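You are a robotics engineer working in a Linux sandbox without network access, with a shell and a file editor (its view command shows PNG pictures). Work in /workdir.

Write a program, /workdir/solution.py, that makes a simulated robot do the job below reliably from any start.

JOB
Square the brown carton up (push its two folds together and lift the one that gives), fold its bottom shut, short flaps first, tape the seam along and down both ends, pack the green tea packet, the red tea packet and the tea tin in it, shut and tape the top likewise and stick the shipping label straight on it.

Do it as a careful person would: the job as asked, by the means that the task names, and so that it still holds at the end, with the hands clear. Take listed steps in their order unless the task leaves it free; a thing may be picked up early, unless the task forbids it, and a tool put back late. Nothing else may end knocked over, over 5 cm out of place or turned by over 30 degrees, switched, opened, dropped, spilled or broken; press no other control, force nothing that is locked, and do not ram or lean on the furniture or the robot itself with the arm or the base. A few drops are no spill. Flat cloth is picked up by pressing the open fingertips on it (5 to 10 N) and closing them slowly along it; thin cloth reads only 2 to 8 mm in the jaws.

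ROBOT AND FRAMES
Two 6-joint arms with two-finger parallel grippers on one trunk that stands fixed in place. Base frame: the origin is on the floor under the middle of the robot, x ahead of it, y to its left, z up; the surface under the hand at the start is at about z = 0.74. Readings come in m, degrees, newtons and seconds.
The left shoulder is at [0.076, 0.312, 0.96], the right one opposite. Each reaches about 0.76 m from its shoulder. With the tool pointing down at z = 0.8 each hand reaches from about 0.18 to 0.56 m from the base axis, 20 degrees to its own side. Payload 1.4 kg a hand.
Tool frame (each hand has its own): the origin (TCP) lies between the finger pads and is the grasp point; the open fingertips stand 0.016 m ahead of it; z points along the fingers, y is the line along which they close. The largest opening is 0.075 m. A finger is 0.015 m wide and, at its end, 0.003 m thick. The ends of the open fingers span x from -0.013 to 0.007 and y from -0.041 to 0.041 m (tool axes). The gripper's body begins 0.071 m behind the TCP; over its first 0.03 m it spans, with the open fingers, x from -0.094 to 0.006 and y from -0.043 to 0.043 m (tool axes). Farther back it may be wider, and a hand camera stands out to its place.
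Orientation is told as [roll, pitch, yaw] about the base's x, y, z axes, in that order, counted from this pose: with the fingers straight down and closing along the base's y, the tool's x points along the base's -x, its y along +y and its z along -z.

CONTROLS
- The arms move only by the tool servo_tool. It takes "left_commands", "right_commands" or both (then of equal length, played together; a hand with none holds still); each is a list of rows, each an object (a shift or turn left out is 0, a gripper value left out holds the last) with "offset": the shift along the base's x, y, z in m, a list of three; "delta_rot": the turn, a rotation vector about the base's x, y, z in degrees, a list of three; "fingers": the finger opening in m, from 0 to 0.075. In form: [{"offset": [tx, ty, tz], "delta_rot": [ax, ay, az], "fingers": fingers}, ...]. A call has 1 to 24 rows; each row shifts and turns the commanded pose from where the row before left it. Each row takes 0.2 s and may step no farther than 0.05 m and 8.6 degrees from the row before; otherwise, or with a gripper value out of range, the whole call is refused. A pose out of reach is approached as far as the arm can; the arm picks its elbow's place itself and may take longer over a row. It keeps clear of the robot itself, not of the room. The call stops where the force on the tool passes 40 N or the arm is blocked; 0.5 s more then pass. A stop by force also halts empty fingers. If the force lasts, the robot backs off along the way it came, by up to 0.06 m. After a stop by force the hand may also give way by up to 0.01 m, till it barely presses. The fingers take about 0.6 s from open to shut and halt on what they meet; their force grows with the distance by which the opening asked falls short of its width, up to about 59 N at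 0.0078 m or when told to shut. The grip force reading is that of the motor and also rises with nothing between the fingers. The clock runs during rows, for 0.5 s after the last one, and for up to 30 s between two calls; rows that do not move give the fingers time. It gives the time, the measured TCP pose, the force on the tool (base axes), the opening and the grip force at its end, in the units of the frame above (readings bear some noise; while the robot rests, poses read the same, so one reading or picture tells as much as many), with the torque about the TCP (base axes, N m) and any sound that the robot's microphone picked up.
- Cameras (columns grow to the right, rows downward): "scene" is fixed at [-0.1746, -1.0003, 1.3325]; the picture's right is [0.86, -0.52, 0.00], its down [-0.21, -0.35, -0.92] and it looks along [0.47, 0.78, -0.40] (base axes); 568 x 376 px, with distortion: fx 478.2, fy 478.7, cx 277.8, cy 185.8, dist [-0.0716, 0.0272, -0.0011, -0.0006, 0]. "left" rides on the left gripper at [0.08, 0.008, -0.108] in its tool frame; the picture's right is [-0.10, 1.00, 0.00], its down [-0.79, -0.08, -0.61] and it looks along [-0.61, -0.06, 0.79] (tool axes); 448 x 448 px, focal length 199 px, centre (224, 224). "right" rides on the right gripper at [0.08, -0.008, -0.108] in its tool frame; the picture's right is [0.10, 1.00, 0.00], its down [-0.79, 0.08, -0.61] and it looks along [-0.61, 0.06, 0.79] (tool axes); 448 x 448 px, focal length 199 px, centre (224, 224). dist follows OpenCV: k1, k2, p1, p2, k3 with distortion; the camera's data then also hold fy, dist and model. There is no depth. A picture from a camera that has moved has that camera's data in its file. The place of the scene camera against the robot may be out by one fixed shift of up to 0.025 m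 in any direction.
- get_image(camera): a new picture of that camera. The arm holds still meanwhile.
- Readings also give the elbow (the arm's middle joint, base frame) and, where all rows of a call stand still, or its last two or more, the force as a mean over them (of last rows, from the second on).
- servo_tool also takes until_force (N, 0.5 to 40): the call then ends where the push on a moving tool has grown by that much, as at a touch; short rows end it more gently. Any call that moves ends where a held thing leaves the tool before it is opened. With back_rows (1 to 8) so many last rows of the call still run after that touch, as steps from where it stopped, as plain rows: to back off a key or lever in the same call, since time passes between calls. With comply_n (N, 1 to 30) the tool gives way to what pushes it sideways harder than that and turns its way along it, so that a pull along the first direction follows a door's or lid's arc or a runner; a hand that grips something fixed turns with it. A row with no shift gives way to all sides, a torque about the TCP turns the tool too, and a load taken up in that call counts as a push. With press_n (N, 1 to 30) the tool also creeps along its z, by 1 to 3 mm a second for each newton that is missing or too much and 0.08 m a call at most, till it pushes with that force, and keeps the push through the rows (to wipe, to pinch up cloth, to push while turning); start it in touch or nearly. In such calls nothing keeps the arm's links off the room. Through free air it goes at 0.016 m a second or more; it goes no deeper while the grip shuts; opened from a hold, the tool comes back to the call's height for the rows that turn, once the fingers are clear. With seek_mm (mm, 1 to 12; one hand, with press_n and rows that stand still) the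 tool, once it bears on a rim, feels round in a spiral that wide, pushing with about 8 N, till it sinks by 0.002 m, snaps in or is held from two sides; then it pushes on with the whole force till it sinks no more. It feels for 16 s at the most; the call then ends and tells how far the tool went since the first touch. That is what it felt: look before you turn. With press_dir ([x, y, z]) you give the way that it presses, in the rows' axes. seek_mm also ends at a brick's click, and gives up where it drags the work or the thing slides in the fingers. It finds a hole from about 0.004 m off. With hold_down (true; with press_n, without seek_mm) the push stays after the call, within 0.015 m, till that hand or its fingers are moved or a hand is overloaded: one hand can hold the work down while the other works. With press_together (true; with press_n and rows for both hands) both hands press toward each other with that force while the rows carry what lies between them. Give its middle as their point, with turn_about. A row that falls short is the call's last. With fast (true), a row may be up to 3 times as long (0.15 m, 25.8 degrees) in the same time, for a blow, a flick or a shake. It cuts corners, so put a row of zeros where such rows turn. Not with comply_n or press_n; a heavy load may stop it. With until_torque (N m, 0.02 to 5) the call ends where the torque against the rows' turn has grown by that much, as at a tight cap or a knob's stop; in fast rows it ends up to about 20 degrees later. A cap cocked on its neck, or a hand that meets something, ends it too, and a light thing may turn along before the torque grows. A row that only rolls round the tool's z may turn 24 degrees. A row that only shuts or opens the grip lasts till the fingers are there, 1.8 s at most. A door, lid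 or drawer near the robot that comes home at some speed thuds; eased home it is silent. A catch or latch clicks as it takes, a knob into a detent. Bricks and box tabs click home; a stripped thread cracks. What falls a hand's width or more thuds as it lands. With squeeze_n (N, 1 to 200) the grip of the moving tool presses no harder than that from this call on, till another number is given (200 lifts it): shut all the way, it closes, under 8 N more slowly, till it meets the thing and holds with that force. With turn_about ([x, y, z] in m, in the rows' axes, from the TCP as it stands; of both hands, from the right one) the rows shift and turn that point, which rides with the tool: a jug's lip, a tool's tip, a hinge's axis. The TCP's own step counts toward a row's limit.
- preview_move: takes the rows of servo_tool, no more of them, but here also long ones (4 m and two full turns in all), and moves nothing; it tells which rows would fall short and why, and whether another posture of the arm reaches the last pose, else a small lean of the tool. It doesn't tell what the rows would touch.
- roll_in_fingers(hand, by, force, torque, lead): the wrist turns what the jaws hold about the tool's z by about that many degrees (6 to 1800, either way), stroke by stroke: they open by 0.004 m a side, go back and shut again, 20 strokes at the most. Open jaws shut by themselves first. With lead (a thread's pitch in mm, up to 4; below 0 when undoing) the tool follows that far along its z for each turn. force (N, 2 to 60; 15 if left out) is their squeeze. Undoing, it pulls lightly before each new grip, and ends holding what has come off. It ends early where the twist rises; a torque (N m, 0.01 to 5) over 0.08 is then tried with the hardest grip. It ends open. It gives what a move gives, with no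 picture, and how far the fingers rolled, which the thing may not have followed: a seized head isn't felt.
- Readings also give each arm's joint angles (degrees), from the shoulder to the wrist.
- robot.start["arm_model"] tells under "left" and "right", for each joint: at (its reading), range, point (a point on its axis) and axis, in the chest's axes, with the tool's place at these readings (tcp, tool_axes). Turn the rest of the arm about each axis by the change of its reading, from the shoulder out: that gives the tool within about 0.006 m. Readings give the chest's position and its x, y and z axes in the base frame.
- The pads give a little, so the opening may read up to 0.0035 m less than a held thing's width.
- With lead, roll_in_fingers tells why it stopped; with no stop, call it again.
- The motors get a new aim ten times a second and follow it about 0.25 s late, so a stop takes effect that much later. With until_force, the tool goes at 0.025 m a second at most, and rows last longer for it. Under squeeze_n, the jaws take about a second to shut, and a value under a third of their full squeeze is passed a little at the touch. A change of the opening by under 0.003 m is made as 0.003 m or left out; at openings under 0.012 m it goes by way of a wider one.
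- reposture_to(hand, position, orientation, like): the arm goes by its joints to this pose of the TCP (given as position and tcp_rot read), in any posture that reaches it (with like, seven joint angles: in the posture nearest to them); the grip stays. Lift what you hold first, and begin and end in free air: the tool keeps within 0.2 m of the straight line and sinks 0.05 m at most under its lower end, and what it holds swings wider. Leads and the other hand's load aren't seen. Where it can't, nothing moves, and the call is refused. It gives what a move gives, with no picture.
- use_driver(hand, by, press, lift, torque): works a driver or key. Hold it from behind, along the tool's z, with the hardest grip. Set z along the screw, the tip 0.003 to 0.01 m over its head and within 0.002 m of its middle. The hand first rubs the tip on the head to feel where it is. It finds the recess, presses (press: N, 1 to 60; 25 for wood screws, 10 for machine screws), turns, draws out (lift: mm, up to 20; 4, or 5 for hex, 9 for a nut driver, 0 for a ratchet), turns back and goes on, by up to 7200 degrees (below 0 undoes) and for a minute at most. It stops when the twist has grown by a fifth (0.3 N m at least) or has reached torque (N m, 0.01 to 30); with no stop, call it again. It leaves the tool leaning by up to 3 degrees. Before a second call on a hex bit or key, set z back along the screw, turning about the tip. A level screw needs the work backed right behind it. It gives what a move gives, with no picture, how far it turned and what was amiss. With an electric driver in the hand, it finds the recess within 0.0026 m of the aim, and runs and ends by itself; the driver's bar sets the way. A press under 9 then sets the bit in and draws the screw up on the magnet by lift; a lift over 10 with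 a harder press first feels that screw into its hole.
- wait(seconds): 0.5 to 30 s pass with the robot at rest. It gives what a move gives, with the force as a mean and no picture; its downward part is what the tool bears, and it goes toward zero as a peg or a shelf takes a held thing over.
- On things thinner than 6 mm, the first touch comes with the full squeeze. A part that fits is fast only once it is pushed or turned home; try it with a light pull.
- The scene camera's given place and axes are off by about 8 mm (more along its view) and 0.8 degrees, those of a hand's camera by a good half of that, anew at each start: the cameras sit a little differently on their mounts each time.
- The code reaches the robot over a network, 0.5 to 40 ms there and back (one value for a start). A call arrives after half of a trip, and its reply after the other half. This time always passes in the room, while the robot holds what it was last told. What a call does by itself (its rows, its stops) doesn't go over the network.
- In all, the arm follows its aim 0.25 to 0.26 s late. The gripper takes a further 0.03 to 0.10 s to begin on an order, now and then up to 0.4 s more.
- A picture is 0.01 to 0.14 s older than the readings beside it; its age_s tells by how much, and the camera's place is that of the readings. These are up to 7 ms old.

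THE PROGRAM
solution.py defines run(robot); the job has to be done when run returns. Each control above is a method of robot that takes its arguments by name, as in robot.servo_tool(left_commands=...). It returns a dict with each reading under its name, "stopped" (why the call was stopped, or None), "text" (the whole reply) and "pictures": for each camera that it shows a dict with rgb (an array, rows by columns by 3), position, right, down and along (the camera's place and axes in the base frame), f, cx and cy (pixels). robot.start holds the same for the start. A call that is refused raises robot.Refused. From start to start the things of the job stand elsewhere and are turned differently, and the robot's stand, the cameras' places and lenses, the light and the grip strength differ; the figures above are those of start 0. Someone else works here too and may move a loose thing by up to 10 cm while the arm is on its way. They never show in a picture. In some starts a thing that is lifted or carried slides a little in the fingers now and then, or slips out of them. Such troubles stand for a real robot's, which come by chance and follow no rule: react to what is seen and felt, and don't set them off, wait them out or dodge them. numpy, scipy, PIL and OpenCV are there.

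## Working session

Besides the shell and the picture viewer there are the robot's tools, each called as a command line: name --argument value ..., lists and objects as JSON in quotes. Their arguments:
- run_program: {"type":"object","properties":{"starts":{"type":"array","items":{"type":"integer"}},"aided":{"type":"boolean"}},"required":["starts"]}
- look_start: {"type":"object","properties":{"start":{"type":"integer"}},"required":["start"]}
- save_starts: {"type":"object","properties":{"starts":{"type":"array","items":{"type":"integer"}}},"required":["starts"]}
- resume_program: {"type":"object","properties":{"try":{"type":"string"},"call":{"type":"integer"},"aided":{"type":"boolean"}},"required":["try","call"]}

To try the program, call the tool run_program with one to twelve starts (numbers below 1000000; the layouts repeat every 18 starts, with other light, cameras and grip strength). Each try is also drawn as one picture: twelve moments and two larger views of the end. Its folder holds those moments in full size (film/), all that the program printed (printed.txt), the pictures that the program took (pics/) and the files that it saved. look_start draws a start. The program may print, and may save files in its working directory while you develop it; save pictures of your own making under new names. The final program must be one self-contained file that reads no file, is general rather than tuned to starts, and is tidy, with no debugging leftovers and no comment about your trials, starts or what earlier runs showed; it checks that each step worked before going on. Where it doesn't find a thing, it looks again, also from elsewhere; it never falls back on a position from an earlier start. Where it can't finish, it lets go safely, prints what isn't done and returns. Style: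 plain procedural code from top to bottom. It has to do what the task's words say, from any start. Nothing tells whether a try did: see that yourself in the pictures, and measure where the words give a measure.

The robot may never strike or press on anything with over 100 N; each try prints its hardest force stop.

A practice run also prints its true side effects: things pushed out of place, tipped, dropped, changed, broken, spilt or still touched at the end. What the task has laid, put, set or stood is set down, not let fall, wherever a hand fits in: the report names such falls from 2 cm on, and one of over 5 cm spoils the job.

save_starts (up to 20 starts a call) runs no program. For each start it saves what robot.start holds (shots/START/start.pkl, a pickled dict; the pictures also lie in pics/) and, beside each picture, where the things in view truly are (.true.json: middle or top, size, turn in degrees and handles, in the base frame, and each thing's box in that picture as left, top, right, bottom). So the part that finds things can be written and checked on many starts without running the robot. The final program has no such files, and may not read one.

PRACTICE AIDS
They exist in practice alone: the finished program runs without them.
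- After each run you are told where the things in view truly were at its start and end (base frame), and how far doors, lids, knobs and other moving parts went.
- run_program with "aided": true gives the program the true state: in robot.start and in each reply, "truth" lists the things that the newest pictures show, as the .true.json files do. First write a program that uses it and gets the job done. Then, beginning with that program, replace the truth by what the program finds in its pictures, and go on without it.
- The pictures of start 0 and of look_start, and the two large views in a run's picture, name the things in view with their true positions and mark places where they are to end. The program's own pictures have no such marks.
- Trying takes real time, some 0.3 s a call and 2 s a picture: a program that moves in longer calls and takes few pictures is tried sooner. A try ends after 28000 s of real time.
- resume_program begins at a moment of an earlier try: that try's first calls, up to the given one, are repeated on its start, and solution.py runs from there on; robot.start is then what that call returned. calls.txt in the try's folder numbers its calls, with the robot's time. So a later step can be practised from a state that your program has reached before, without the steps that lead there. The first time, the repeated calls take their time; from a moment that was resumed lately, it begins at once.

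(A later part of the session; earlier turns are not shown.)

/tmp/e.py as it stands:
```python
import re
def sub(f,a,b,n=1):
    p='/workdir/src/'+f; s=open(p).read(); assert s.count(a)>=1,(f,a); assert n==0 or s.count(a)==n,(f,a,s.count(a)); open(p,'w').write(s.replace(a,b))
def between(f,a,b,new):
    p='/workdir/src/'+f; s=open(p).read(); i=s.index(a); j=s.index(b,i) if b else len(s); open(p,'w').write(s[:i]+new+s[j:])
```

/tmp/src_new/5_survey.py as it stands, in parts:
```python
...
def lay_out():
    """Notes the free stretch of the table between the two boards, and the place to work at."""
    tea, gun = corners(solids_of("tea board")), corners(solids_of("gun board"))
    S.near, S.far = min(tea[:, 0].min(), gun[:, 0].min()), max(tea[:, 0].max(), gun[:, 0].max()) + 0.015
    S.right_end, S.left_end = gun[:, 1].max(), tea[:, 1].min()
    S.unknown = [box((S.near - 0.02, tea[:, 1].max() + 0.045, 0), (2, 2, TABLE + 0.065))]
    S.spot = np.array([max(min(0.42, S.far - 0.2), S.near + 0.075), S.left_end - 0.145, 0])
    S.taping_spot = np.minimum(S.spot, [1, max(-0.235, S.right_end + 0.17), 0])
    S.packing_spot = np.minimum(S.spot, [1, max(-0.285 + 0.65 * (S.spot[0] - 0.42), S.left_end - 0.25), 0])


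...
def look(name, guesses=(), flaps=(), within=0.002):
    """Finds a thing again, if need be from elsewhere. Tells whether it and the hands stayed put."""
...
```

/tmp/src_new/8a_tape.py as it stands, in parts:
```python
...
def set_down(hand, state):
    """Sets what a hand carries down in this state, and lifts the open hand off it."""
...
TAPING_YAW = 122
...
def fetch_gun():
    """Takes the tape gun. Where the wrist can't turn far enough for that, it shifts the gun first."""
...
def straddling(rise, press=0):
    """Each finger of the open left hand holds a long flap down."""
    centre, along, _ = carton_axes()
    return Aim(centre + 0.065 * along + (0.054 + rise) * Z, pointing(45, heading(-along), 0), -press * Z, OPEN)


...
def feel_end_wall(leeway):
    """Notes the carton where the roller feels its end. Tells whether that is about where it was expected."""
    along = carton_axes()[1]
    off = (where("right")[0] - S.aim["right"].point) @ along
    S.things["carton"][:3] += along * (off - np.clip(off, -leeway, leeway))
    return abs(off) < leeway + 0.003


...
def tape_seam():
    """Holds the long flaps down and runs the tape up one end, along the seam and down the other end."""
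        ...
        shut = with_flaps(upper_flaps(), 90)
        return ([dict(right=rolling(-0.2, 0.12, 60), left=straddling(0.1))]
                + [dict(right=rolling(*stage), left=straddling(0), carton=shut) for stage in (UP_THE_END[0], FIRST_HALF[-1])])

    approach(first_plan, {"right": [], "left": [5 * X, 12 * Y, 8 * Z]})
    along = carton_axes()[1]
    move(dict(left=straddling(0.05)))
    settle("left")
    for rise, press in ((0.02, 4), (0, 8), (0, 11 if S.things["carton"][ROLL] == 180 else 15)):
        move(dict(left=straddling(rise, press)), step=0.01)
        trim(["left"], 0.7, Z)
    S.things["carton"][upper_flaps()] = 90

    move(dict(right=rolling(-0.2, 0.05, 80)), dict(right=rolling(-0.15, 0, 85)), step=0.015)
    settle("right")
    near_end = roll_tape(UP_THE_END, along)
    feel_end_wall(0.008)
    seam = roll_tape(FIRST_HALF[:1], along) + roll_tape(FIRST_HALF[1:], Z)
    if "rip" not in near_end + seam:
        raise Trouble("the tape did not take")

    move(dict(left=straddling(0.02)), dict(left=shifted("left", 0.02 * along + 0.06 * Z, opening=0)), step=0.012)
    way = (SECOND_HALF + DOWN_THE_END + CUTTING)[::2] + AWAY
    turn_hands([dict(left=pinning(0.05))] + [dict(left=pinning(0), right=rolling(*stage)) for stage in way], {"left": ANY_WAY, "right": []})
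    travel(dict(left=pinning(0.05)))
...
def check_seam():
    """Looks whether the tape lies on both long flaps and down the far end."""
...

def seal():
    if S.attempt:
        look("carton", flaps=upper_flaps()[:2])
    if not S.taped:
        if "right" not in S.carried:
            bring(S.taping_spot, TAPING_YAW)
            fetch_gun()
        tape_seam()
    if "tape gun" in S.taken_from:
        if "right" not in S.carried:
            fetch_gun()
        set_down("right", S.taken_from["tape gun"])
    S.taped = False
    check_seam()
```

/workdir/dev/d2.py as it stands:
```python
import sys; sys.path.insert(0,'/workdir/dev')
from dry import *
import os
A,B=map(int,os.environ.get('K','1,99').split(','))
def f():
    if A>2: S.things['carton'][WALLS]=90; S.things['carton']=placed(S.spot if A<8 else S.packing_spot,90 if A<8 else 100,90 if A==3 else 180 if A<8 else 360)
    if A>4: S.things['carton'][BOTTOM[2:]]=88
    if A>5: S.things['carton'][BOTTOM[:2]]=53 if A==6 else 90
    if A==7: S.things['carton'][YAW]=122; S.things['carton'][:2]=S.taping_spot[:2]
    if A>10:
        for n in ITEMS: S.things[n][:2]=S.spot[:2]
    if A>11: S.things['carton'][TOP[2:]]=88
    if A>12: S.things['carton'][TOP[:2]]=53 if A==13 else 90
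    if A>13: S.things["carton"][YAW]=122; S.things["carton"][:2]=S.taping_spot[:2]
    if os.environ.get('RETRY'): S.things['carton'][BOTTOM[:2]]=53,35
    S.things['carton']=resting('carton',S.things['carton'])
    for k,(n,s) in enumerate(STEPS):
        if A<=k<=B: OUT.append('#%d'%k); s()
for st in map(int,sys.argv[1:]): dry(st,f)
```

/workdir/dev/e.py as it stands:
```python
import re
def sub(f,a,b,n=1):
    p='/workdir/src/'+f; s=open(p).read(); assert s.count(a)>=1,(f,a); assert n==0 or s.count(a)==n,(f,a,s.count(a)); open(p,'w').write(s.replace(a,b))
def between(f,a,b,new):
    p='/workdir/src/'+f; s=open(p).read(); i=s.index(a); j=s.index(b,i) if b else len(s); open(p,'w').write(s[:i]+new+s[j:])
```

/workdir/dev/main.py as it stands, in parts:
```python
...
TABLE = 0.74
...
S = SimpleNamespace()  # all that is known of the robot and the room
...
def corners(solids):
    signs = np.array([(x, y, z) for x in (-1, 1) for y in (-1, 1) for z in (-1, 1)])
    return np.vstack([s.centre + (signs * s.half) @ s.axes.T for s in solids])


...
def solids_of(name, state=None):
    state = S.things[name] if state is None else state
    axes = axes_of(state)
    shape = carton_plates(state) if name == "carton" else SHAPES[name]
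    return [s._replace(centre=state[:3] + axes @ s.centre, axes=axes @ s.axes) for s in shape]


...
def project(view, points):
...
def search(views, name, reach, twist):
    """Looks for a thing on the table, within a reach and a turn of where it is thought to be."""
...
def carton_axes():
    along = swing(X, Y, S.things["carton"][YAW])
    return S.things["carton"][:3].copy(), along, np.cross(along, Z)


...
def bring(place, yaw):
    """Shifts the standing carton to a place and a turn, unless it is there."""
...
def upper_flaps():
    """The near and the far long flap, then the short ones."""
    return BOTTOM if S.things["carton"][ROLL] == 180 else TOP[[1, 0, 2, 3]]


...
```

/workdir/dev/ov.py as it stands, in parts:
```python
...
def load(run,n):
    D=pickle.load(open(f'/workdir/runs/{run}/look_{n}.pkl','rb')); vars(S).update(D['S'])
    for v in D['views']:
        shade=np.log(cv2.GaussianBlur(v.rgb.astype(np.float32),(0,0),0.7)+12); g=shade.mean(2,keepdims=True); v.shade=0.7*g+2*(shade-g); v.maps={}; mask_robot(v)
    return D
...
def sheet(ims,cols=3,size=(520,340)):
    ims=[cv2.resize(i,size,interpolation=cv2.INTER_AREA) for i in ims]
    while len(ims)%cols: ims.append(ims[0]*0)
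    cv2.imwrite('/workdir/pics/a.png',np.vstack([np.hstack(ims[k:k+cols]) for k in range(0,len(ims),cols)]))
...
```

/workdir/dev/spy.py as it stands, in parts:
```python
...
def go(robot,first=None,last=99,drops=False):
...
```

```bash
cd /workdir; cat > dev/gt.py <<'E'
import sys,re,numpy as np
def run(r,which=0):
    L=open(f'/workdir/runs/{r}/log.txt').read().split('\n'); k=0; out=[]; cnt=-1; last=False
    for l in L:
        if 'HEARD' in l and k: out.append('   '+l.split('HEARD')[1]) if 'snap' in l else None
        if 'roll_tape/move' not in l: 
            if '=== step' in l or 'PRINT' in l: k=0
            continue
        if k==0: cnt+=1
        k+=1
        if cnt!=which or k>10: continue
        m=re.findall(r'\((-?\d+) (-?\d+) (-?\d+)\)',l); h=re.search(r'h\[ *(-?[\d.]+) +(-?[\d.]+) +(-?[\d.]+)',l); y=re.search(r' p(-?\d+) y(-?[\d.]+) w',l)
        if len(m)<2 or not h: continue
        c,g,h=np.array(m[0],float),np.array(m[1],float),np.array(h.groups(),float); yaw=np.radians(float(y[2])); al=np.array([np.cos(yaw),np.sin(yaw),0]); ac=np.cross(al,[0,0,1])
        v=h-g; a=np.degrees(np.arctan2(v[2],v@al)); tilt=a-9.5
        t=np.radians(tilt); ex=-al*np.cos(t)-np.array([0,0,1])*np.sin(t); ey=np.array([0,0,1])*np.cos(t)-al*np.sin(t)
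        o=g+153.5*ex-51.6*ey-c
        e=re.search(r'e=\S*\[[^]]*\]/\d+ F=\[[^]]*\]',l)[0]
        out.append('%d tilt %.0f place %.0f h %.0f side %.0f lean %.0f cp%s %s'%(k,tilt,o@al,o[2],(g-c)@ac,np.degrees(np.arcsin(v@ac/np.linalg.norm(v))),y[1],e))
    print(r); print('\n'.join(x for x in out[:12]))
for r in sys.argv[1:]: run(r)
E
python dev/gt.py 081_start130 081_start112 081_start131 081_start127 081_start140 081_start132
```

```text
081_start130
1 tilt 66 place -178 h -16 side 1 lean -3 cp2 e=[2 4 1]/1 F=[ 5 -5 -2]
2 tilt 66 place -179 h -19 side 3 lean -3 cp5 e=[-2 11  1]/2 F=[ 5 -5 -4]
3 tilt 67 place -176 h 1 side 1 lean -3 cp5 e=[-9 14  1]/2 F=[ 0 -2 -7]
4 tilt 65 place -176 h 22 side 2 lean -1 cp5 e=[-12  13   1]/1 F=[-3  0 -7]
5 tilt 60 place -176 h 38 side -1 lean -1 cp4 e=[-9  1 -3]/2 F=[ 6 -5 -2]
6 tilt 63 place -167 h 54 side -1 lean -2 cp0 e=[-2 -3  0]/2 F=[-5  4 -8]
7 tilt 62 place -154 h 52 side -1 lean -2 cp-0 e=[-2 -1 -3]/0 F=[ 3 -3  1]
    snap, rip
8 tilt 56 place -125 h 58 side -0 lean -3 cp-0 e=[-3  5 -5]/1 F=[ 3 -2  4]
9 tilt 54 place -104 h 60 side -1 lean -3 cp-0 e=[ 0 -2 -5]/0 F=[ 3 -2  4]
10 tilt 55 place -69 h 58 side 1 lean -3 cp-0 e=[ 1  2 -5]/0 F=[ 1 -1  2]
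    snap
081_start112
1 tilt 66 place -176 h -14 side 0 lean -4 cp2 e=[2 5 2]/1 F=[ 6 -5 -1]
2 tilt 66 place -177 h -18 side 2 lean -4 cp4 e=[-2 12  1]/2 F=[ 5 -6 -4]
3 tilt 66 place -175 h -0 side 1 lean -2 cp5 e=[-8 13  0]/1 F=[ 2 -3 -6]
4 tilt 66 place -174 h 20 side -0 lean -2 cp5 e=[-11  12   0]/1 F=[-1  0 -7]
5 tilt 60 place -174 h 40 side -2 lean -2 cp3 e=[-5  0 -2]/2 F=[ 6 -5 -2]
6 tilt 63 place -171 h 55 side -4 lean -2 cp0 e=[ 3 -7  2]/3 F=[-5  4 -8]
7 tilt 63 place -153 h 52 side -5 lean -2 cp0 e=[-3 -2 -2]/1 F=[ 3 -3  1]
    snap, rip
8 tilt 56 place -124 h 58 side -2 lean -2 cp0 e=[-3  6 -4]/1 F=[ 3 -1  3]
9 tilt 55 place -103 h 59 side -3 lean -2 cp0 e=[ 1 -3 -4]/0 F=[ 4 -2  3]
10 tilt 55 place -71 h 59 side -2 lean -2 cp0 e=[ 0 -1 -4]/0 F=[ 3 -1  4]
    snap
081_start131
1 tilt 66 place -176 h -12 side -1 lean -2 cp0 e=[3 1 1]/1 F=[ 4 -4 -2]
2 tilt 66 place -178 h -12 side -1 lean -2 cp0 e=[1 4 1]/1 F=[ 5 -6 -4]
3 tilt 66 place -177 h 7 side -3 lean -2 cp1 e=[0 7 3]/1 F=[ 1 -5 -7]
4 tilt 66 place -174 h 24 side -5 lean -1 cp1 e=[-3  5  0]/0 F=[ 3 -3 -6]
5 tilt 63 place -172 h 44 side -4 lean -1 cp0 e=[-4  4  1]/0 F=[ 0  0 -6]
6 tilt 64 place -180 h 51 side -6 lean 0 cp0 e=[ -1 -10  -2]/3 F=[-3  2 -7]
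7 tilt 62 place -170 h 47 side -8 lean 0 cp0 e=[-1 -9 -7]/2 F=[ 4 -2 -1]
8 tilt 57 place -131 h 57 side -1 lean -2 cp0 e=[-2  9 -4]/2 F=[3 0 4]
9 tilt 55 place -111 h 58 side -2 lean -1 cp0 e=[ 2 -1 -4]/0 F=[ 3 -1  5]
10 tilt 55 place -80 h 58 side -1 lean -1 cp0 e=[ 0  1 -4]/0 F=[ 2 -1  4]
    snap
    snap
081_start127
1 tilt 66 place -177 h -11 side -5 lean -3 cp-0 e=[4 4 3]/1 F=[ 5 -4 -3]
2 tilt 66 place -176 h -12 side -5 lean -3 cp0 e=[2 7 3]/1 F=[ 5 -5 -4]
3 tilt 66 place -176 h 4 side -12 lean -1 cp0 e=[-4 11 -1]/1 F=[ 3 -4 -7]
4 tilt 65 place -176 h 25 side -14 lean -1 cp0 e=[-7  8  0]/1 F=[ 2 -2 -6]
5 tilt 62 place -174 h 44 side -12 lean -1 cp-0 e=[-5  7  1]/0 F=[ 3 -2 -4]
6 tilt 63 place -185 h 52 side -15 lean 0 cp-0 e=[ -1 -10  -1]/3 F=[-4  2 -7]
7 tilt 62 place -170 h 45 side -16 lean 1 cp-0 e=[-6 -8 -8]/2 F=[ 4 -3 -1]
8 tilt 54 place -142 h 60 side -6 lean -3 cp-0 e=[ 5  4 -3]/1 F=[ 2 -2  4]
9 tilt 55 place -113 h 60 side -8 lean -2 cp-0 e=[ 2  1 -4]/1 F=[ 2 -1  4]
10 tilt 54 place -85 h 60 side -8 lean -1 cp-0 e=[ 0  0 -3]/0 F=[ 2 -1  5]
    snap, rip, snap
    snap
081_start140
1 tilt 66 place -178 h -11 side -1 lean -2 cp0 e=[4 1 3]/1 F=[ 4 -5 -3]
2 tilt 66 place -177 h -12 side -1 lean -1 cp1 e=[3 6 2]/1 F=[ 1 -4 -5]
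3 tilt 67 place -175 h 6 side -1 lean -1 cp1 e=[-1  7  3]/1 F=[ 0 -4 -6]
4 tilt 67 place -175 h 22 side -3 lean -0 cp1 e=[-4  5 -2]/1 F=[ 0 -2 -6]
5 tilt 64 place -174 h 40 side -2 lean -0 cp1 e=[-3  4  0]/0 F=[ 0 -1 -6]
6 tilt 64 place -183 h 49 side -5 lean 1 cp1 e=[ 0 -9 -1]/3 F=[-4  3 -8]
7 tilt 62 place -172 h 46 side -5 lean 0 cp0 e=[-1 -9 -8]/2 F=[ 5 -2 -1]
8 tilt 57 place -133 h 57 side 2 lean -2 cp-0 e=[ 1  8 -5]/1 F=[ 3 -1  4]
9 tilt 56 place -108 h 58 side -3 lean -1 cp-0 e=[-2  2 -5]/1 F=[ 4 -1  3]
10 tilt 56 place -81 h 58 side -2 lean -1 cp-0 e=[ 0 -2 -6]/0 F=[ 4 -2  4]
    snap
081_start132
1 tilt 67 place -176 h -15 side 0 lean -2 cp-0 e=[2 2 3]/1 F=[ 4 -4 -2]
2 tilt 67 place -178 h -14 side 0 lean -1 cp0 e=[1 6 2]/1 F=[ 4 -5 -4]
3 tilt 67 place -176 h 5 side -2 lean -1 cp1 e=[-1  7  2]/1 F=[ 2 -4 -8]
4 tilt 66 place -176 h 26 side -5 lean -1 cp1 e=[-5  4  2]/1 F=[-1 -1 -7]
5 tilt 64 place -175 h 39 side -3 lean -1 cp1 e=[-3  3 -1]/0 F=[ 4 -2 -4]
6 tilt 65 place -183 h 45 side -5 lean 0 cp1 e=[ -1 -11  -3]/3 F=[-3  3 -8]
7 tilt 62 place -175 h 44 side -4 lean 1 cp-0 e=[-1 -9 -8]/2 F=[ 4 -3 -1]
8 tilt 56 place -142 h 58 side 2 lean -2 cp-0 e=[ 5  3 -3]/1 F=[ 2 -3  6]
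9 tilt 56 place -108 h 58 side 1 lean -2 cp-0 e=[ 0  4 -4]/1 F=[ 2 -1  5]
10 tilt 56 place -79 h 58 side 1 lean -1 cp-0 e=[ 1  1 -4]/1 F=[ 3 -1  5]
    snap
    snap
```

```bash
cd /workdir; for r in 081_start130 081_start112 081_start131 081_start127 081_start140 081_start132 081_start129 081_start136; do echo $r; awk '/step 6/{f=1} f{print}' runs/$r/log.txt | grep "seal/tape_seam/move l\|look carton" | awk '/tape_seam/{c++} c>=1 && c<=4 || /look/ && c==0 {print}' | tail -5 | sed 's/\[[-0-9 na]*|[-0-9 na]*\]//g; s/ h\[.*//; s/seal\/tape_seam\///' | cut -c1-120; done
```

```text
081_start130
[389 634s] ##   look carton 0.8 slr 0.57 (478 -297 865) r180 p0 y122.6 w88.0  TRUE (474 -297 866) r180 p-0 y122.6 w87.5 
[390 636s] move l e=[ -5   5 -10]/3 F=[ 4 -6  1] g74 (476 -299 866) r180 p-0 y122.2 w87.5  (551 -451 1106) y-65.0 t87
[393 639s] move l e=[ 0 -2  5]/1 F=[0 0 6] g74 (476 -300 866) r180 p-0 y122.3 w87.4  (551 -451 1107) y-65.0 t87
[394 640s] move l e=[ 4 -5 10]/2 F=[-1  2  9] g74 (476 -300 866) r180 p0 y122.3 w87.4  (551 -451 1107) y-65.0 t87
[395 641s] move l e=[ 1 -1  5]/1 F=[-2  3 11] g74 (476 -300 866) r180 p0 y122.3 w87.4  (551 -450 1107) y-65.0 t87
081_start112
[349 571s] ##   look carton 0.9 slr 0.63 (479 -301 865) r180 p0 y122.9 w90.9  TRUE (474 -301 866) r180 p-0 y122.9 w90.0 
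[350 574s] move l e=[-4  4 -8]/2 F=[ 4 -6  0] g75 (475 -301 866) r180 p0 y122.7 w89.9  (553 -452 1102) y-60.0 t89
[354 577s] move l e=[ 0 -2  4]/1 F=[ 1 -2  5] g75 (475 -301 866) r180 p0 y122.9 w89.9  (552 -452 1103) y-60.0 t89
[355 578s] move l e=[ 4 -5  8]/2 F=[-1  1 10] g75 (475 -301 866) r180 p0 y122.8 w89.9  (552 -452 1103) y-60.0 t89
[356 578s] move l e=[ 1 -1  3]/0 F=[-1  3 10] g75 (475 -301 866) r180 p0 y122.8 w89.9  (552 -452 1103) y-60.0 t89
081_start131
[324 555s] ##   look carton 0.9 slr 0.52 (420 -216 865) r180 p0 y121.8 w87.9  TRUE (415 -218 866) r180 p0 y122.0 w87.5  
[325 557s] move l e=[-4  3 -5]/2 F=[ 4 -5  1] g75 (415 -218 866) r180 p0 y122.0 w87.5  (494 -367 1111) y-65.0 t87
[329 560s] move l e=[ 1 -1  3]/1 F=[0 0 6] g75 (415 -218 866) r180 p0 y122.0 w87.5  (494 -366 1111) y-65.0 t87
[330 561s] move l e=[ 5 -5  7]/2 F=[ 0  0 10] g75 (415 -218 866) r180 p0 y122.0 w87.5  (494 -366 1111) y-65.0 t87
[331 562s] move l e=[ 3 -2  4]/1 F=[ 0  1 11] g75 (415 -218 866) r180 p0 y122.0 w87.5  (494 -366 1111) y-65.0 t87
081_start127
[323 549s] ##   look carton 0.7 slr 0.59 (422 -233 865) r180 p0 y121.8 w88.3  TRUE (422 -228 866) r180 p-0 y122.7 w88.0 
[324 551s] move l e=[-3  5 -4]/2 F=[ 4 -6 -1] g75 (422 -228 866) r180 p-0 y122.7 w88.0  (502 -374 1109) y-62.0 t88
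[328 554s] move l e=[2 0 3]/1 F=[ 2 -1  7] g75 (423 -228 866) r180 p-0 y122.7 w87.9  (502 -374 1109) y-62.0 t88
[329 555s] move l e=[ 5 -5  7]/2 F=[ 0  0 10] g75 (423 -228 866) r180 p-0 y122.7 w87.9  (502 -374 1109) y-62.0 t88
[330 556s] move l e=[ 1 -1  4]/0 F=[-2  3 11] g75 (423 -228 866) r180 p-0 y122.7 w87.9  (502 -373 1109) y-62.0 t88
081_start140
[327 550s] ##   look carton 0.9 slr 0.54 (439 -234 865) r180 p0 y121.6 w88.6  TRUE (441 -235 866) r180 p-0 y121.4 w88.3 
[328 552s] move l e=[-4  3 -7]/2 F=[ 4 -6  1] g75 (441 -235 866) r180 p-0 y121.4 w88.3  (516 -389 1107) y-68.0 t86
[332 555s] move l e=[0 0 1]/1 F=[ 1 -3  6] g75 (441 -235 866) r180 p-0 y121.4 w88.4  (516 -389 1107) y-68.0 t86
[333 556s] move l e=[ 5 -4  7]/2 F=[-2  2  9] g75 (441 -235 866) r180 p-0 y121.4 w88.4  (516 -389 1107) y-68.0 t86
[334 557s] move l e=[ 0 -1  4]/0 F=[-1  2 12] g75 (441 -235 866) r180 p-0 y121.4 w88.4  (516 -389 1107) y-68.0 t86
081_start132
[321 538s] ##   look carton 0.7 slr 0.57 (420 -249 865) r180 p0 y122.0 w87.4  TRUE (428 -247 866) r180 p-0 y121.8 w87.5 
[322 540s] move l e=[-3  2 -6]/2 F=[ 5 -6  1] g75 (428 -247 866) r180 p-0 y121.8 w87.5  (512 -397 1106) y-57.0 t90
[326 543s] move l e=[0 1 2]/0 F=[ 2 -2  6] g75 (428 -247 866) r180 p-0 y121.7 w87.5  (512 -396 1106) y-57.0 t90
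[327 544s] move l e=[ 4 -4  7]/2 F=[-2  2  9] g75 (428 -247 866) r180 p-0 y121.7 w87.5  (512 -396 1106) y-57.0 t90
[328 544s] move l e=[0 0 3]/0 F=[-1  1 11] g75 (428 -247 866) r180 p-0 y121.7 w87.5  (512 -396 1106) y-57.0 t90
081_start129
[350 591s] ##   look carton 0.8 slr 0.50 (421 -235 865) r180 p0 y120.9 w87.8  TRUE (425 -238 866) r180 p0 y120.9 w87.4  
[351 593s] move l e=[-4  5 -5]/2 F=[ 4 -6  2] g75 (425 -238 866) r180 p0 y120.9 w87.4  (503 -391 1107) y-64.0 t88
[355 596s] move l e=[ 2 -2  0]/1 F=[-1  2  7] g75 (425 -238 866) r180 p0 y120.8 w87.4  (503 -391 1107) y-64.0 t88
[356 597s] move l e=[ 4 -7  5]/2 F=[-1  1 11] g75 (425 -238 866) r180 p0 y120.8 w87.4  (503 -390 1108) y-64.0 t88
[357 598s] move l e=[ 2 -4  2]/1 F=[ 0 -1 15] g75 (425 -238 866) r180 p0 y120.8 w87.4  (503 -390 1108) y-64.0 t88
081_start136
[324 539s] ##   look carton 0.8 slr 0.49 (413 -236 865) r180 p0 y121.9 w88.0  TRUE (427 -232 866) r180 p-0 y122.7 w87.5 
[325 541s] move l e=[-4  4 -6]/2 F=[ 3 -6  1] g75 (427 -232 866) r180 p-0 y122.7 w87.5  (504 -375 1109) y-64.0 t87
[329 544s] move l e=[ 2 -1  2]/1 F=[ 3 -2  5] g75 (427 -232 866) r180 p-0 y122.8 w87.5  (504 -375 1109) y-64.0 t87
[330 545s] move l e=[ 4 -6  8]/2 F=[ 0  0 10] g75 (427 -232 866) r180 p-0 y122.8 w87.5  (504 -375 1109) y-64.0 t87
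[331 546s] move l e=[1 0 5]/0 F=[-2  3 11] g75 (427 -232 866) r180 p-0 y122.8 w87.5  (503 -375 1109) y-64.0 t87
```

```bash
cd /workdir; cat runs/080_start119/printed.txt; ls runs/081_start130/film; ls runs/081_start130/state_*; grep -l "snap, rip$" runs/07*/log.txt; grep -c "one piece" runs/07*/printed.txt | grep -v ":0"; grep -c "one piece" runs/06*/printed.txt | grep -v ":0"
```

```text
Could not pack the tea tin: the fingers missed the tea tin.
Could not tape the top: the tape does not run in one piece from the near end.
00_0s.png
01_42s.png
02_108s.png
03_184s.png
04_286s.png
05_370s.png
06_444s.png
07_521s.png
08_553s.png
09_634s.png
10_720s.png
11_747s.png
runs/081_start130/state_107.2_45_1.pkl
runs/081_start130/state_177.2_100_2.pkl
runs/081_start130/state_289.4_141_3.pkl
runs/081_start130/state_399.7_222_4.pkl
runs/081_start130/state_446.5_250_5.pkl
runs/081_start130/state_523.5_302_6.pkl
runs/072_start58/log.txt
runs/072_start61/log.txt
runs/079_start100/log.txt
runs/079_start100/printed.txt:1
```

```bash
cd /workdir; python dev/gt.py 079_start100 072_start58 072_start61; sed -i 's/^for r in sys.argv\[1:\]: run(r)/for r in sys.argv[1:]: run(*[int(x) if x.isdigit() else x for x in r.split(":")])/' dev/gt.py; python dev/gt.py 079_start100:1 072_start58:1 072_start61:1; grep -n "snap" runs/079_start100/log.txt runs/072_start58/log.txt runs/072_start61/log.txt
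```

```text
079_start100
1 tilt 66 place -177 h -14 side -2 lean -2 cp-0 e=[2 4 2]/1 F=[ 5 -4 -2]
2 tilt 65 place -177 h -14 side -1 lean -2 cp0 e=[0 7 2]/1 F=[ 5 -6 -3]
3 tilt 65 place -178 h 2 side -2 lean -2 cp1 e=[-2  9  0]/1 F=[ 4 -4 -7]
4 tilt 65 place -176 h 22 side -5 lean -1 cp1 e=[-4  6  0]/0 F=[ 2 -3 -7]
5 tilt 62 place -177 h 40 side -5 lean -1 cp1 e=[-4  4  1]/0 F=[ 2 -2 -6]
6 tilt 63 place -186 h 48 side -6 lean -0 cp1 e=[  1 -10   0]/3 F=[-4  2 -8]
7 tilt 61 place -171 h 47 side -9 lean 0 cp0 e=[-4 -8 -5]/2 F=[ 5 -3 -1]
8 tilt 55 place -141 h 60 side -4 lean -2 cp-0 e=[ 4  3 -1]/1 F=[ 2 -2  4]
9 tilt 54 place -112 h 60 side -5 lean -1 cp0 e=[ 1  2 -2]/1 F=[ 1 -2  4]
10 tilt 55 place -80 h 60 side -4 lean -2 cp0 e=[ 1  3 -1]/0 F=[2 0 4]
    snap
    snap, rip
072_start58
1 tilt 67 place -177 h -14 side 0 lean -2 cp2 e=[2 3 1]/1 F=[ 6 -5 -3]
2 tilt 67 place -178 h -18 side 0 lean -2 cp4 e=[-2 10  2]/2 F=[ 5 -4 -5]
3 tilt 67 place -177 h 3 side 3 lean -1 cp4 e=[-7 12  2]/2 F=[-1 -2 -5]
4 tilt 67 place -172 h 17 side 2 lean -1 cp4 e=[-9 12 -3]/1 F=[ 1 -2 -6]
5 tilt 61 place -178 h 41 side 1 lean -1 cp3 e=[-4  0 -1]/2 F=[ 5 -4 -2]
6 tilt 63 place -177 h 57 side 1 lean -2 cp0 e=[ 5 -9  2]/3 F=[-5  4 -8]
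7 tilt 65 place -148 h 49 side -3 lean -1 cp-0 e=[-8  2 -4]/1 F=[ 4 -2  1]
    snap, rip
8 tilt 57 place -125 h 57 side 0 lean -1 cp-0 e=[-2  5 -5]/1 F=[ 2 -2  4]
9 tilt 55 place -104 h 58 side -0 lean -1 cp-0 e=[ 1 -2 -5]/0 F=[ 4 -1  3]
10 tilt 56 place -72 h 58 side -0 lean -2 cp-0 e=[ 1 -3 -6]/0 F=[ 3 -2  4]
    snap
072_start61
1 tilt 67 place -176 h -12 side -3 lean -2 cp0 e=[2 0 2]/1 F=[ 4 -4 -3]
2 tilt 67 place -176 h -13 side -3 lean -2 cp0 e=[1 3 2]/1 F=[ 2 -5 -4]
3 tilt 68 place -174 h 2 side -3 lean -2 cp1 e=[0 6 0]/1 F=[ 2 -5 -7]
4 tilt 67 place -174 h 23 side -6 lean -1 cp1 e=[-3  4 -1]/0 F=[ 3 -4 -6]
5 tilt 64 place -174 h 41 side -5 lean -1 cp1 e=[-3  4  2]/0 F=[ 2 -1 -5]
6 tilt 65 place -183 h 47 side -9 lean 1 cp1 e=[ -1 -11  -3]/3 F=[-2  3 -8]
7 tilt 63 place -169 h 48 side -7 lean -1 cp0 e=[-1 -7 -6]/1 F=[ 2 -2 -1]
8 tilt 57 place -136 h 57 side -1 lean -3 cp0 e=[ 1  6 -3]/1 F=[ 2 -1  3]
9 tilt 57 place -111 h 57 side -2 lean -2 cp0 e=[ 1  0 -4]/0 F=[ 2 -1  5]
10 tilt 57 place -78 h 57 side -3 lean -1 cp0 e=[-1  2 -4]/0 F=[ 2 -2  3]
    snap
    snap, rip
079_start100
    snap
1 tilt 66 place -175 h -19 side 1 lean -2 cp0 e=[1 4 3]/1 F=[ 5 -4 -4]
2 tilt 65 place -178 h -20 side 1 lean -2 cp0 e=[-1  7  2]/1 F=[ 7 -5 -3]
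    snap, rip
3 tilt 65 place -177 h 1 side 1 lean -2 cp0 e=[0 7 2]/1 F=[ 4 -5 -7]
4 tilt 65 place -176 h 17 side -2 lean -0 cp0 e=[-2  4 -2]/1 F=[ 3 -3 -8]
5 tilt 62 place -179 h 37 side -2 lean -1 cp0 e=[-2  3  2]/0 F=[ 3 -2 -4]
6 tilt 64 place -182 h 44 side -4 lean -0 cp0 e=[ 0 -9  0]/2 F=[-4  1 -6]
7 tilt 60 place -177 h 43 side -5 lean -0 cp0 e=[  0 -12  -5]/2 F=[ 5 -3 -2]
8 tilt 50 place -171 h 61 side -4 lean -1 cp0 e=[ 12 -22   1]/4 F=[ 5 -4  0]
9 tilt 57 place -96 h 57 side 3 lean -4 cp0 e=[-2 19  3]/3 F=[ 3 -1  5]
10 tilt 55 place -80 h 59 side 1 lean -2 cp0 e=[0 6 3]/1 F=[ 4 -2  5]
072_start58
    snap, rip
    snap
1 tilt 66 place -178 h -15 side -0 lean -3 cp2 e=[1 6 2]/2 F=[ 4 -6 -3]
2 tilt 67 place -178 h -16 side 0 lean -2 cp4 e=[-5 13  3]/2 F=[ 0 -3 -5]
3 tilt 66 place -176 h 1 side 0 lean -2 cp4 e=[-8 14  0]/1 F=[ 1 -3 -6]
4 tilt 66 place -173 h 22 side -1 lean -1 cp4 e=[-10  14   0]/1 F=[-1 -2 -6]
5 tilt 60 place -176 h 39 side -3 lean -1 cp4 e=[-7  1 -3]/2 F=[ 6 -4 -1]
6 tilt 63 place -170 h 55 side -2 lean -2 cp0 e=[ 2 -5  2]/3 F=[-4  3 -8]
7 tilt 63 place -151 h 52 side -6 lean -1 cp0 e=[-5  0 -3]/1 F=[ 3 -2  2]
8 tilt 56 place -127 h 58 side -4 lean -1 cp-0 e=[-1  4 -5]/1 F=[ 3 -2  4]
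9 tilt 54 place -103 h 60 side -3 lean -1 cp0 e=[ 2 -1 -5]/1 F=[ 3 -2  3]
10 tilt 55 place -71 h 59 side -4 lean -1 cp0 e=[-1  0 -5]/0 F=[ 3 -2  5]
072_start61
    snap
1 tilt 66 place -176 h -17 side 1 lean -2 cp0 e=[0 2 2]/1 F=[ 4 -5 -3]
2 tilt 66 place -176 h -18 side 1 lean -2 cp0 e=[-1  5  0]/1 F=[ 6 -7 -4]
    snap, rip
3 tilt 64 place -178 h 4 side 3 lean -2 cp0 e=[2 8 1]/1 F=[ 3 -4 -7]
4 tilt 65 place -177 h 23 side -1 lean -0 cp0 e=[-2  3  1]/1 F=[ 2 -1 -7]
5 tilt 62 place -177 h 41 side -0 lean -1 cp0 e=[-2  4  2]/0 F=[ 3 -2 -3]
6 tilt 64 place -182 h 44 side -5 lean 0 cp0 e=[-4 -9 -4]/2 F=[-2  1 -5]
7 tilt 60 place -175 h 46 side -3 lean 0 cp0 e=[ 0 -9 -5]/2 F=[ 3 -3 -2]
8 tilt 54 place -146 h 60 side 3 lean -2 cp0 e=[8 0 0]/2 F=[ 2 -2  5]
9 tilt 55 place -109 h 59 side 3 lean -2 cp0 e=[2 4 0]/1 F=[ 2 -2  5]
10 tilt 55 place -81 h 59 side 2 lean -1 cp0 e=[0 3 0]/1 F=[3 0 5]
runs/079_start100/log.txt:407:[363 590s] ##   HEARD snap
runs/079_start100/log.txt:920:[812 1196s] ##   HEARD snap, rip
runs/079_start100/log.txt:957:[839 1231s] ##   HEARD snap
runs/079_start100/log.txt:1030:[893 1310s] ##   HEARD snap
runs/072_start58/log.txt:429:[384 628s] ##   HEARD snap, rip
runs/072_start58/log.txt:459:[406 658s] ##   HEARD snap
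runs/072_start58/log.txt:586:[507 797s] ##   HEARD snap
runs/072_start58/log.txt:1104:[951 1388s] ##   HEARD snap
runs/072_start61/log.txt:404:[361 571s] ##   HEARD snap
runs/072_start61/log.txt:1012:[890 1276s] ##   HEARD snap, rip
runs/072_start61/log.txt:1051:[918 1311s] ##   HEARD snap
```

```bash
cd /workdir; python - <<'E'
import cv2,numpy as np,sys
sys.path.insert(0,'dev')
from ov import *
D=load('081_start130',389); print(S.near,S.far,S.left_end,S.right_end,S.spot,S.taping_spot)
print((corners(solids_of('carton'))[:,:2].min(0)))
ims=[cv2.imread('runs/081_start130/film/09_634s.png')]+[v.rgb[:,:,::-1] for v in D['views']]
sheet([np.ascontiguousarray(i) for i in ims],2,(700,460))
E
```

```text
0.40691809148335245 0.7726920311465737 -0.15226189254303105 -0.6037354214805931 [ 0.4819 -0.2973  0.    ] [ 0.4819 -0.2973  0.    ]
[ 0.3555 -0.4257]
```

View /workdir/pics/a.png

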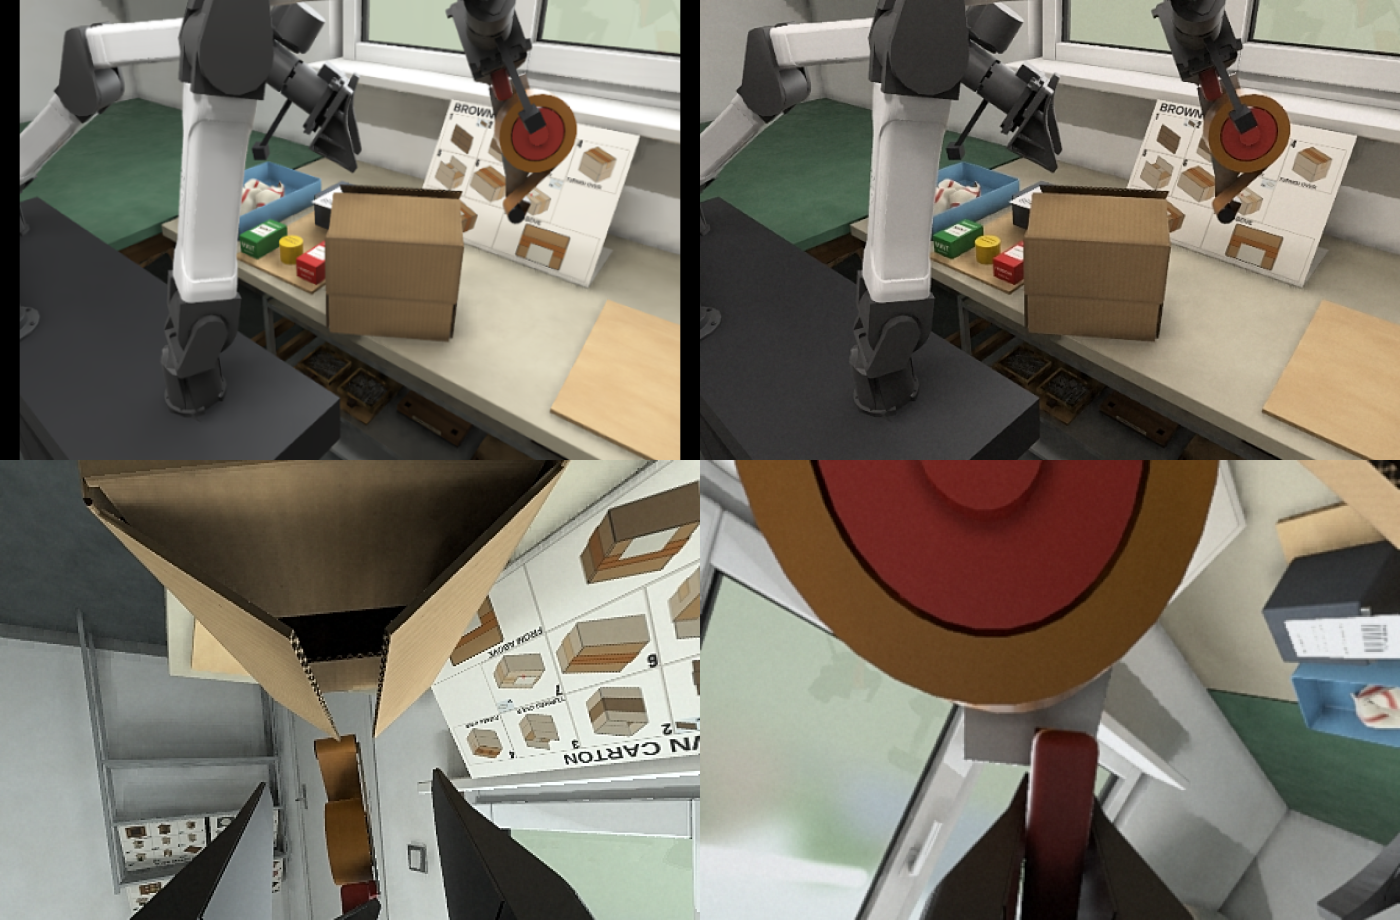

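```bash
cd /workdir; cat > dev/edge.py <<'E'
import cv2,numpy as np,sys,glob
sys.path.insert(0,'dev')
from ov import *
ims=[]
for r,n in (('081_start130',389),('081_start140',327),('081_start127',323),('081_start133',363)):
    D=load(r,n); v=D['views'][0]
    xs=np.arange(0.22,0.62,0.001); ys=np.arange(0.25,-0.8,-0.001)
    P=np.stack(np.meshgrid(ys,xs[::-1]),-1)[...,::-1]; P=np.concatenate([P,np.full(P.shape[:2]+(1,),TABLE)],-1)
    uv=project(v,P.reshape(-1,3)).reshape(P.shape[:2]+(2,)).astype(np.float32)
    im=cv2.remap(v.rgb[:,:,::-1].copy(),uv[...,0],uv[...,1],cv2.INTER_LINEAR)
    px=lambda p:(int((0.25-p[1])*1000),int((0.62-p[0])*1000))
    cv2.line(im,px((S.near,0.25)),px((S.near,-0.8)),(0,0,255),1)
    c,al,ac=carton_axes(); q=[c+a*0.105*al+b*0.075*ac for a,b in((1,1),(1,-1),(-1,-1),(-1,1))]
    cv2.polylines(im,[np.array([px(p) for p in q])],True,(255,0,0),1)
    print(r,S.near,[ (n,S.things[n][[0,1,5]].round(3)) for n in('tea board','gun board')])
    ims.append(im)
sheet(ims,2,(735,280))
E
python dev/edge.py
```

```text
081_start130 0.40691809148335245 [('tea board', array([ 0.576, -0.035,  2.77 ])), ('gun board', array([ 0.591, -0.707,  1.817]))]
081_start140 0.36265173179376836 [('tea board', array([ 0.538,  0.099, -2.351])), ('gun board', array([ 0.533, -0.551, -3.609]))]
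081_start127 0.26544117493380176 [('tea board', array([ 0.448,  0.061, -0.53 ])), ('gun board', array([ 0.432, -0.603, -1.661]))]
081_start133 0.2152553205979265 [('tea board', array([ 0.389,  0.115, -1.389])), ('gun board', array([ 0.381, -0.552, -0.457]))]
```

View /workdir/pics/a.png

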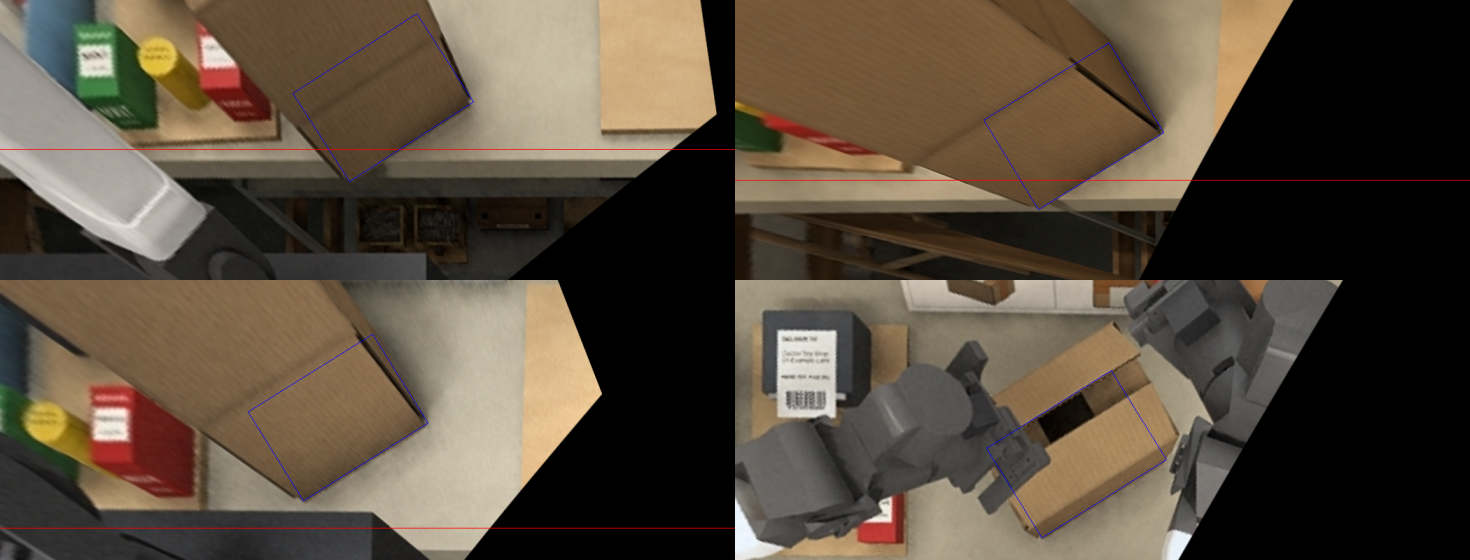

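```bash
cd /workdir; K=6,6 sh dev/all.sh dev/d2.py 330 | sh dev/f.sh > /tmp/k6_old.txt; python - <<'E'
import sys; sys.path.insert(0,'/workdir/dev')
from e import *
sub('8a_tape.py',"centre + 0.065 * along + (0.054 + rise)","centre + 0.056 * along + (0.054 + rise)")
sub('8a_tape.py',"(0, 11 if S.things","(0, 13 if S.things")
sub('8a_tape.py',"feel_end_wall(0.008)","feel_end_wall(0.012)")
sub('5_survey.py',"""    S.taping_spot = np.minimum(S.spot, [1, max(-0.235, S.right_end + 0.17), 0])
""","""    S.taping_spot = np.array([max(S.spot[0], S.near + 0.092), min(S.spot[1], max(-0.235, S.right_end + 0.17)), 0])
""")
between('8a_tape.py',"def seal():",None,'''def return_gun():
    if "tape gun" in S.taken_from:
        if "right" not in S.carried:
            fetch_gun()
        set_down("right", S.taken_from["tape gun"])


def seal():
    if S.attempt:
        look("carton", flaps=upper_flaps()[:2])
    if not S.taped:
        return_gun()
        bring(S.taping_spot, TAPING_YAW)
        fetch_gun()
        tape_seam()
    return_gun()
    S.taped = False
    check_seam()

''')
E
tail -25 src/8a_tape.py; K=6,6 sh dev/all.sh dev/d2.py 330 | sh dev/f.sh > /tmp/k6_new.txt; paste -d'\n' /tmp/k6_old.txt /tmp/k6_new.txt | cut -c1-230
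```

```text
    stretches = [centre + 0.09 * steps * along + side * 0.007 * across + 0.055 * Z for side in (-1, 1)]
    stretches.append(centre + 0.11 * along + (0.03 + 0.01 * steps) * Z)
    if min(taped_share(points, 0.05 * across) for points in stretches) < 0.5:
        raise Trouble("a stretch of the seam or its end is bare")


def return_gun():
    if "tape gun" in S.taken_from:
        if "right" not in S.carried:
            fetch_gun()
        set_down("right", S.taken_from["tape gun"])


def seal():
    if S.attempt:
        look("carton", flaps=upper_flaps()[:2])
    if not S.taped:
        return_gun()
        bring(S.taping_spot, TAPING_YAW)
        fetch_gun()
        tape_seam()
    return_gun()
    S.taped = False
    check_seam()

0 spot [420. -96.]
0 spot [420. -96.]
1 spot [ 420. -197.]
1 spot [ 420. -197.]
2 spot [420. -93.] #6 roll_tape:r[sp25 room72 arm1]
2 spot [420. -93.] #6 roll_tape:r[sp25 room72 arm1]
3 spot [ 420. -186.]
3 spot [ 420. -186.]
4 spot [ 480. -297.] #6 carry:c18{} take:c10{4r:tape g1(b6)} grip:r[sp19 room-4 arm153]
4 spot [ 480. -297.] #6 carry:c13{} take:c10{4r:tape g1(b6)} grip:r[sp19 room-4 arm157] tape_seam:c5{}
5 spot [ 420. -103.]
5 spot [ 420. -103.]
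6 spot [ 420. -246.]
6 spot [ 420. -246.]
7 spot [ 370. -141.]
7 spot [ 370. -141.]
16 spot [414. -97.]
16 spot [414. -97.]
8 spot [ 420. -103.]
8 spot [ 420. -103.]
9 spot [ 425. -229.]
9 spot [ 425. -229.] #6 roll_tape:r[sp31 room94 arm-2] roll_over_edge:r[sp31 room92 arm-1]
10 spot [ 412. -166.]
10 spot [ 412. -166.]
11 spot [ 424. -148.]
11 spot [ 424. -148.] #6 roll_tape:r[sp33 room94 arm-2] roll_over_edge:r[sp33 room91 arm-1]
12 spot [ 420. -195.]
12 spot [ 420. -195.]
13 spot [ 382. -191.]
13 spot [ 382. -191.]
14 spot [ 439. -161.] #6 roll_tape:r[sp34 room92 arm-1] roll_over_edge:r[sp34 room89 arm0]
14 spot [ 439. -161.] #6 tape_seam:c5{} roll_tape:r[sp37 room109 arm-1] roll_over_edge:r[sp37 room106 arm-3] roll_tape:r[sp37 room108 arm0]
15 spot [ 420. -143.]
15 spot [ 420. -143.]
17 spot [ 419. -111.]
17 spot [ 419. -111.]
```

```bash
cd /workdir; python - <<'E'
import sys; sys.path.insert(0,'/workdir/dev')
from e import *
sub('5_survey.py',"""    S.taping_spot = np.array([max(S.spot[0], S.near + 0.092), min(S.spot[1], max(-0.235, S.right_end + 0.17)), 0])
""","""    S.taping_spot = np.minimum(S.spot, [1, max(-0.235, S.right_end + 0.17), 0])
""")
E
sh dev/build.sh; cat > solution.py <<'E'
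import sys; sys.path.insert(0,'/workdir/dev')
import spy
def run(robot): spy.go(robot,last=6)
E
```

```text
(no output)
```

resume_program --try "081_start130" --call 302 --aided true

```text
start 130: the program ran to its end; ended at 610 s after 55 calls; force stops 0; side effects: none; picture: runs/082_start130/film.png
truly, at the start (base frame, m): tea packet middle [0.468, 0.041, 0.768], turned -87.0 degrees; brown carton inside top [0.496, -0.276, 0.818], turned -103.0 degrees; tea packet middle [0.476, -0.121, 0.768], turned -87.0 degrees; tea tin middle [0.472, -0.04, 0.768], turned -87.0 degrees; shipping label middle [0.642, -0.032, 0.823], turned -87.0 degrees; brown carton left bottom flap middle [0.463, -0.238, 0.748], turned to 0.0 degrees (shut 90.0, open 0.0); brown carton front bottom flap middle [0.453, -0.266, 0.742], turned to 0.0 degrees (shut 90.0, open 0.0); brown carton back bottom flap middle [0.42, -0.413, 0.751], turned to 0.0 degrees (shut 90.0, open 0.0); brown carton left wall middle [0.546, -0.257, 0.748], turned to 2.0 degrees (shut 90.0, open 0.0); brown carton right bottom flap middle [0.417, -0.443, 0.744], turned to -0.0 degrees (shut 90.0, open 0.0); brown carton back wall middle [0.506, -0.432, 0.751], turned to 178.0 degrees (shut 90.0, open 0.0); tea towel middle [0.579, 0.196, 0.768], its own corners [[0.587, 0.295, 0.749], [0.687, 0.252, 0.745], [0.643, 0.196, 0.775], [0.463, 0.204, 0.745]], 17% lying open; washing tub middle [0.596, 0.215, 0.77], turned -90.0 degrees; brown carton right wall middle [0.5, -0.462, 0.744], turned to 2.0 degrees (shut 90.0, open 0.0); brown carton left top flap middle [0.629, -0.275, 0.748], turned to 0.0 degrees (shut 90.0, open 0.0); brown carton front top flap middle [0.626, -0.305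, 0.742], turned to 0.0 degrees (shut 90.0, open 0.0)
truly, at the end (base frame, m): brown carton middle [0.41, -0.337, 0.866], turned -57.0 degrees; tea packet middle [0.468, 0.041, 0.768], turned -87.0 degrees; tea packet middle [0.48, -0.118, 0.768], turned -87.0 degrees; tea tin middle [0.472, -0.04, 0.768], turned -87.0 degrees; shipping label middle [0.642, -0.032, 0.823], turned -87.0 degrees; brown carton right bottom flap middle [0.515, -0.355, 0.914], turned to 88.8 degrees (shut 90.0, open 0.0); brown carton right wall middle [0.534, -0.388, 0.866], turned to 87.5 degrees (shut 90.0, open 0.0); brown carton front bottom flap middle [0.436, -0.32, 0.94], turned to 52.7 degrees (shut 90.0, open 0.0); brown carton back bottom flap middle [0.517, -0.276, 0.94], turned to 53.0 degrees (shut 90.0, open 0.0); brown carton right top flap middle [0.534, -0.388, 0.782], turned to 0.0 degrees (shut 90.0, open 0.0); brown carton back wall middle [0.543, -0.26, 0.866], turned to 92.5 degrees (shut 90.0, open 0.0); brown carton left bottom flap middle [0.438, -0.241, 0.914], turned to 88.7 degrees (shut 90.0, open 0.0); brown carton front top flap middle [0.411, -0.336, 0.778], turned to 1.3 degrees (shut 90.0, open 0.0); brown carton left wall middle [0.419, -0.208, 0.866], turned to 87.5 degrees (shut 90.0, open 0.0); red tape gun middle [0.584, -0.704, 0.777], turned 1.0 degrees; brown carton left top flap middle [0.419, -0.208, 0.782], turned to -0.0 degrees (shut 90.0, open 0.0)
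truly, parts that move: brown carton left bottom flap turns from 90 (shut) to 0 (open) degrees: 0 at the start, -2.5 to 119.1 on the way, 88.7 at the end; brown carton front bottom flap turns from 90 (shut) to 0 (open) degrees: 0 at the start, -2.3 to 90.6 on the way, 52.7 at the end; brown carton back bottom flap turns from 90 (shut) to 0 (open) degrees: 0 at the start, -4.9 to 90.3 on the way, 53 at the end; brown carton left wall turns from 90 (shut) to 0 (open) degrees: 2 at the start, 2 to 135.1 on the way, 87.5 at the end; brown carton right bottom flap turns from 90 (shut) to 0 (open) degrees: -0 at the start, -0.6 to 132.8 on the way, 88.8 at the end; brown carton back wall turns from 90 (shut) to 0 (open) degrees: 178 at the start, 45 to 178 on the way, 92.5 at the end; brown carton right wall turns from 90 (shut) to 0 (open) degrees: 2 at the start, 2 to 135.1 on the way, 87.5 at the end; brown carton left top flap turns from 90 (shut) to 0 (open) degrees: 0 at the start, 0 to 0 on the way, -0 at the end
Could not tape the bottom: no free way for the arm.
Could not tape the bottom: no free way for the arm.
Could not tape the bottom: no free way for the arm.
```

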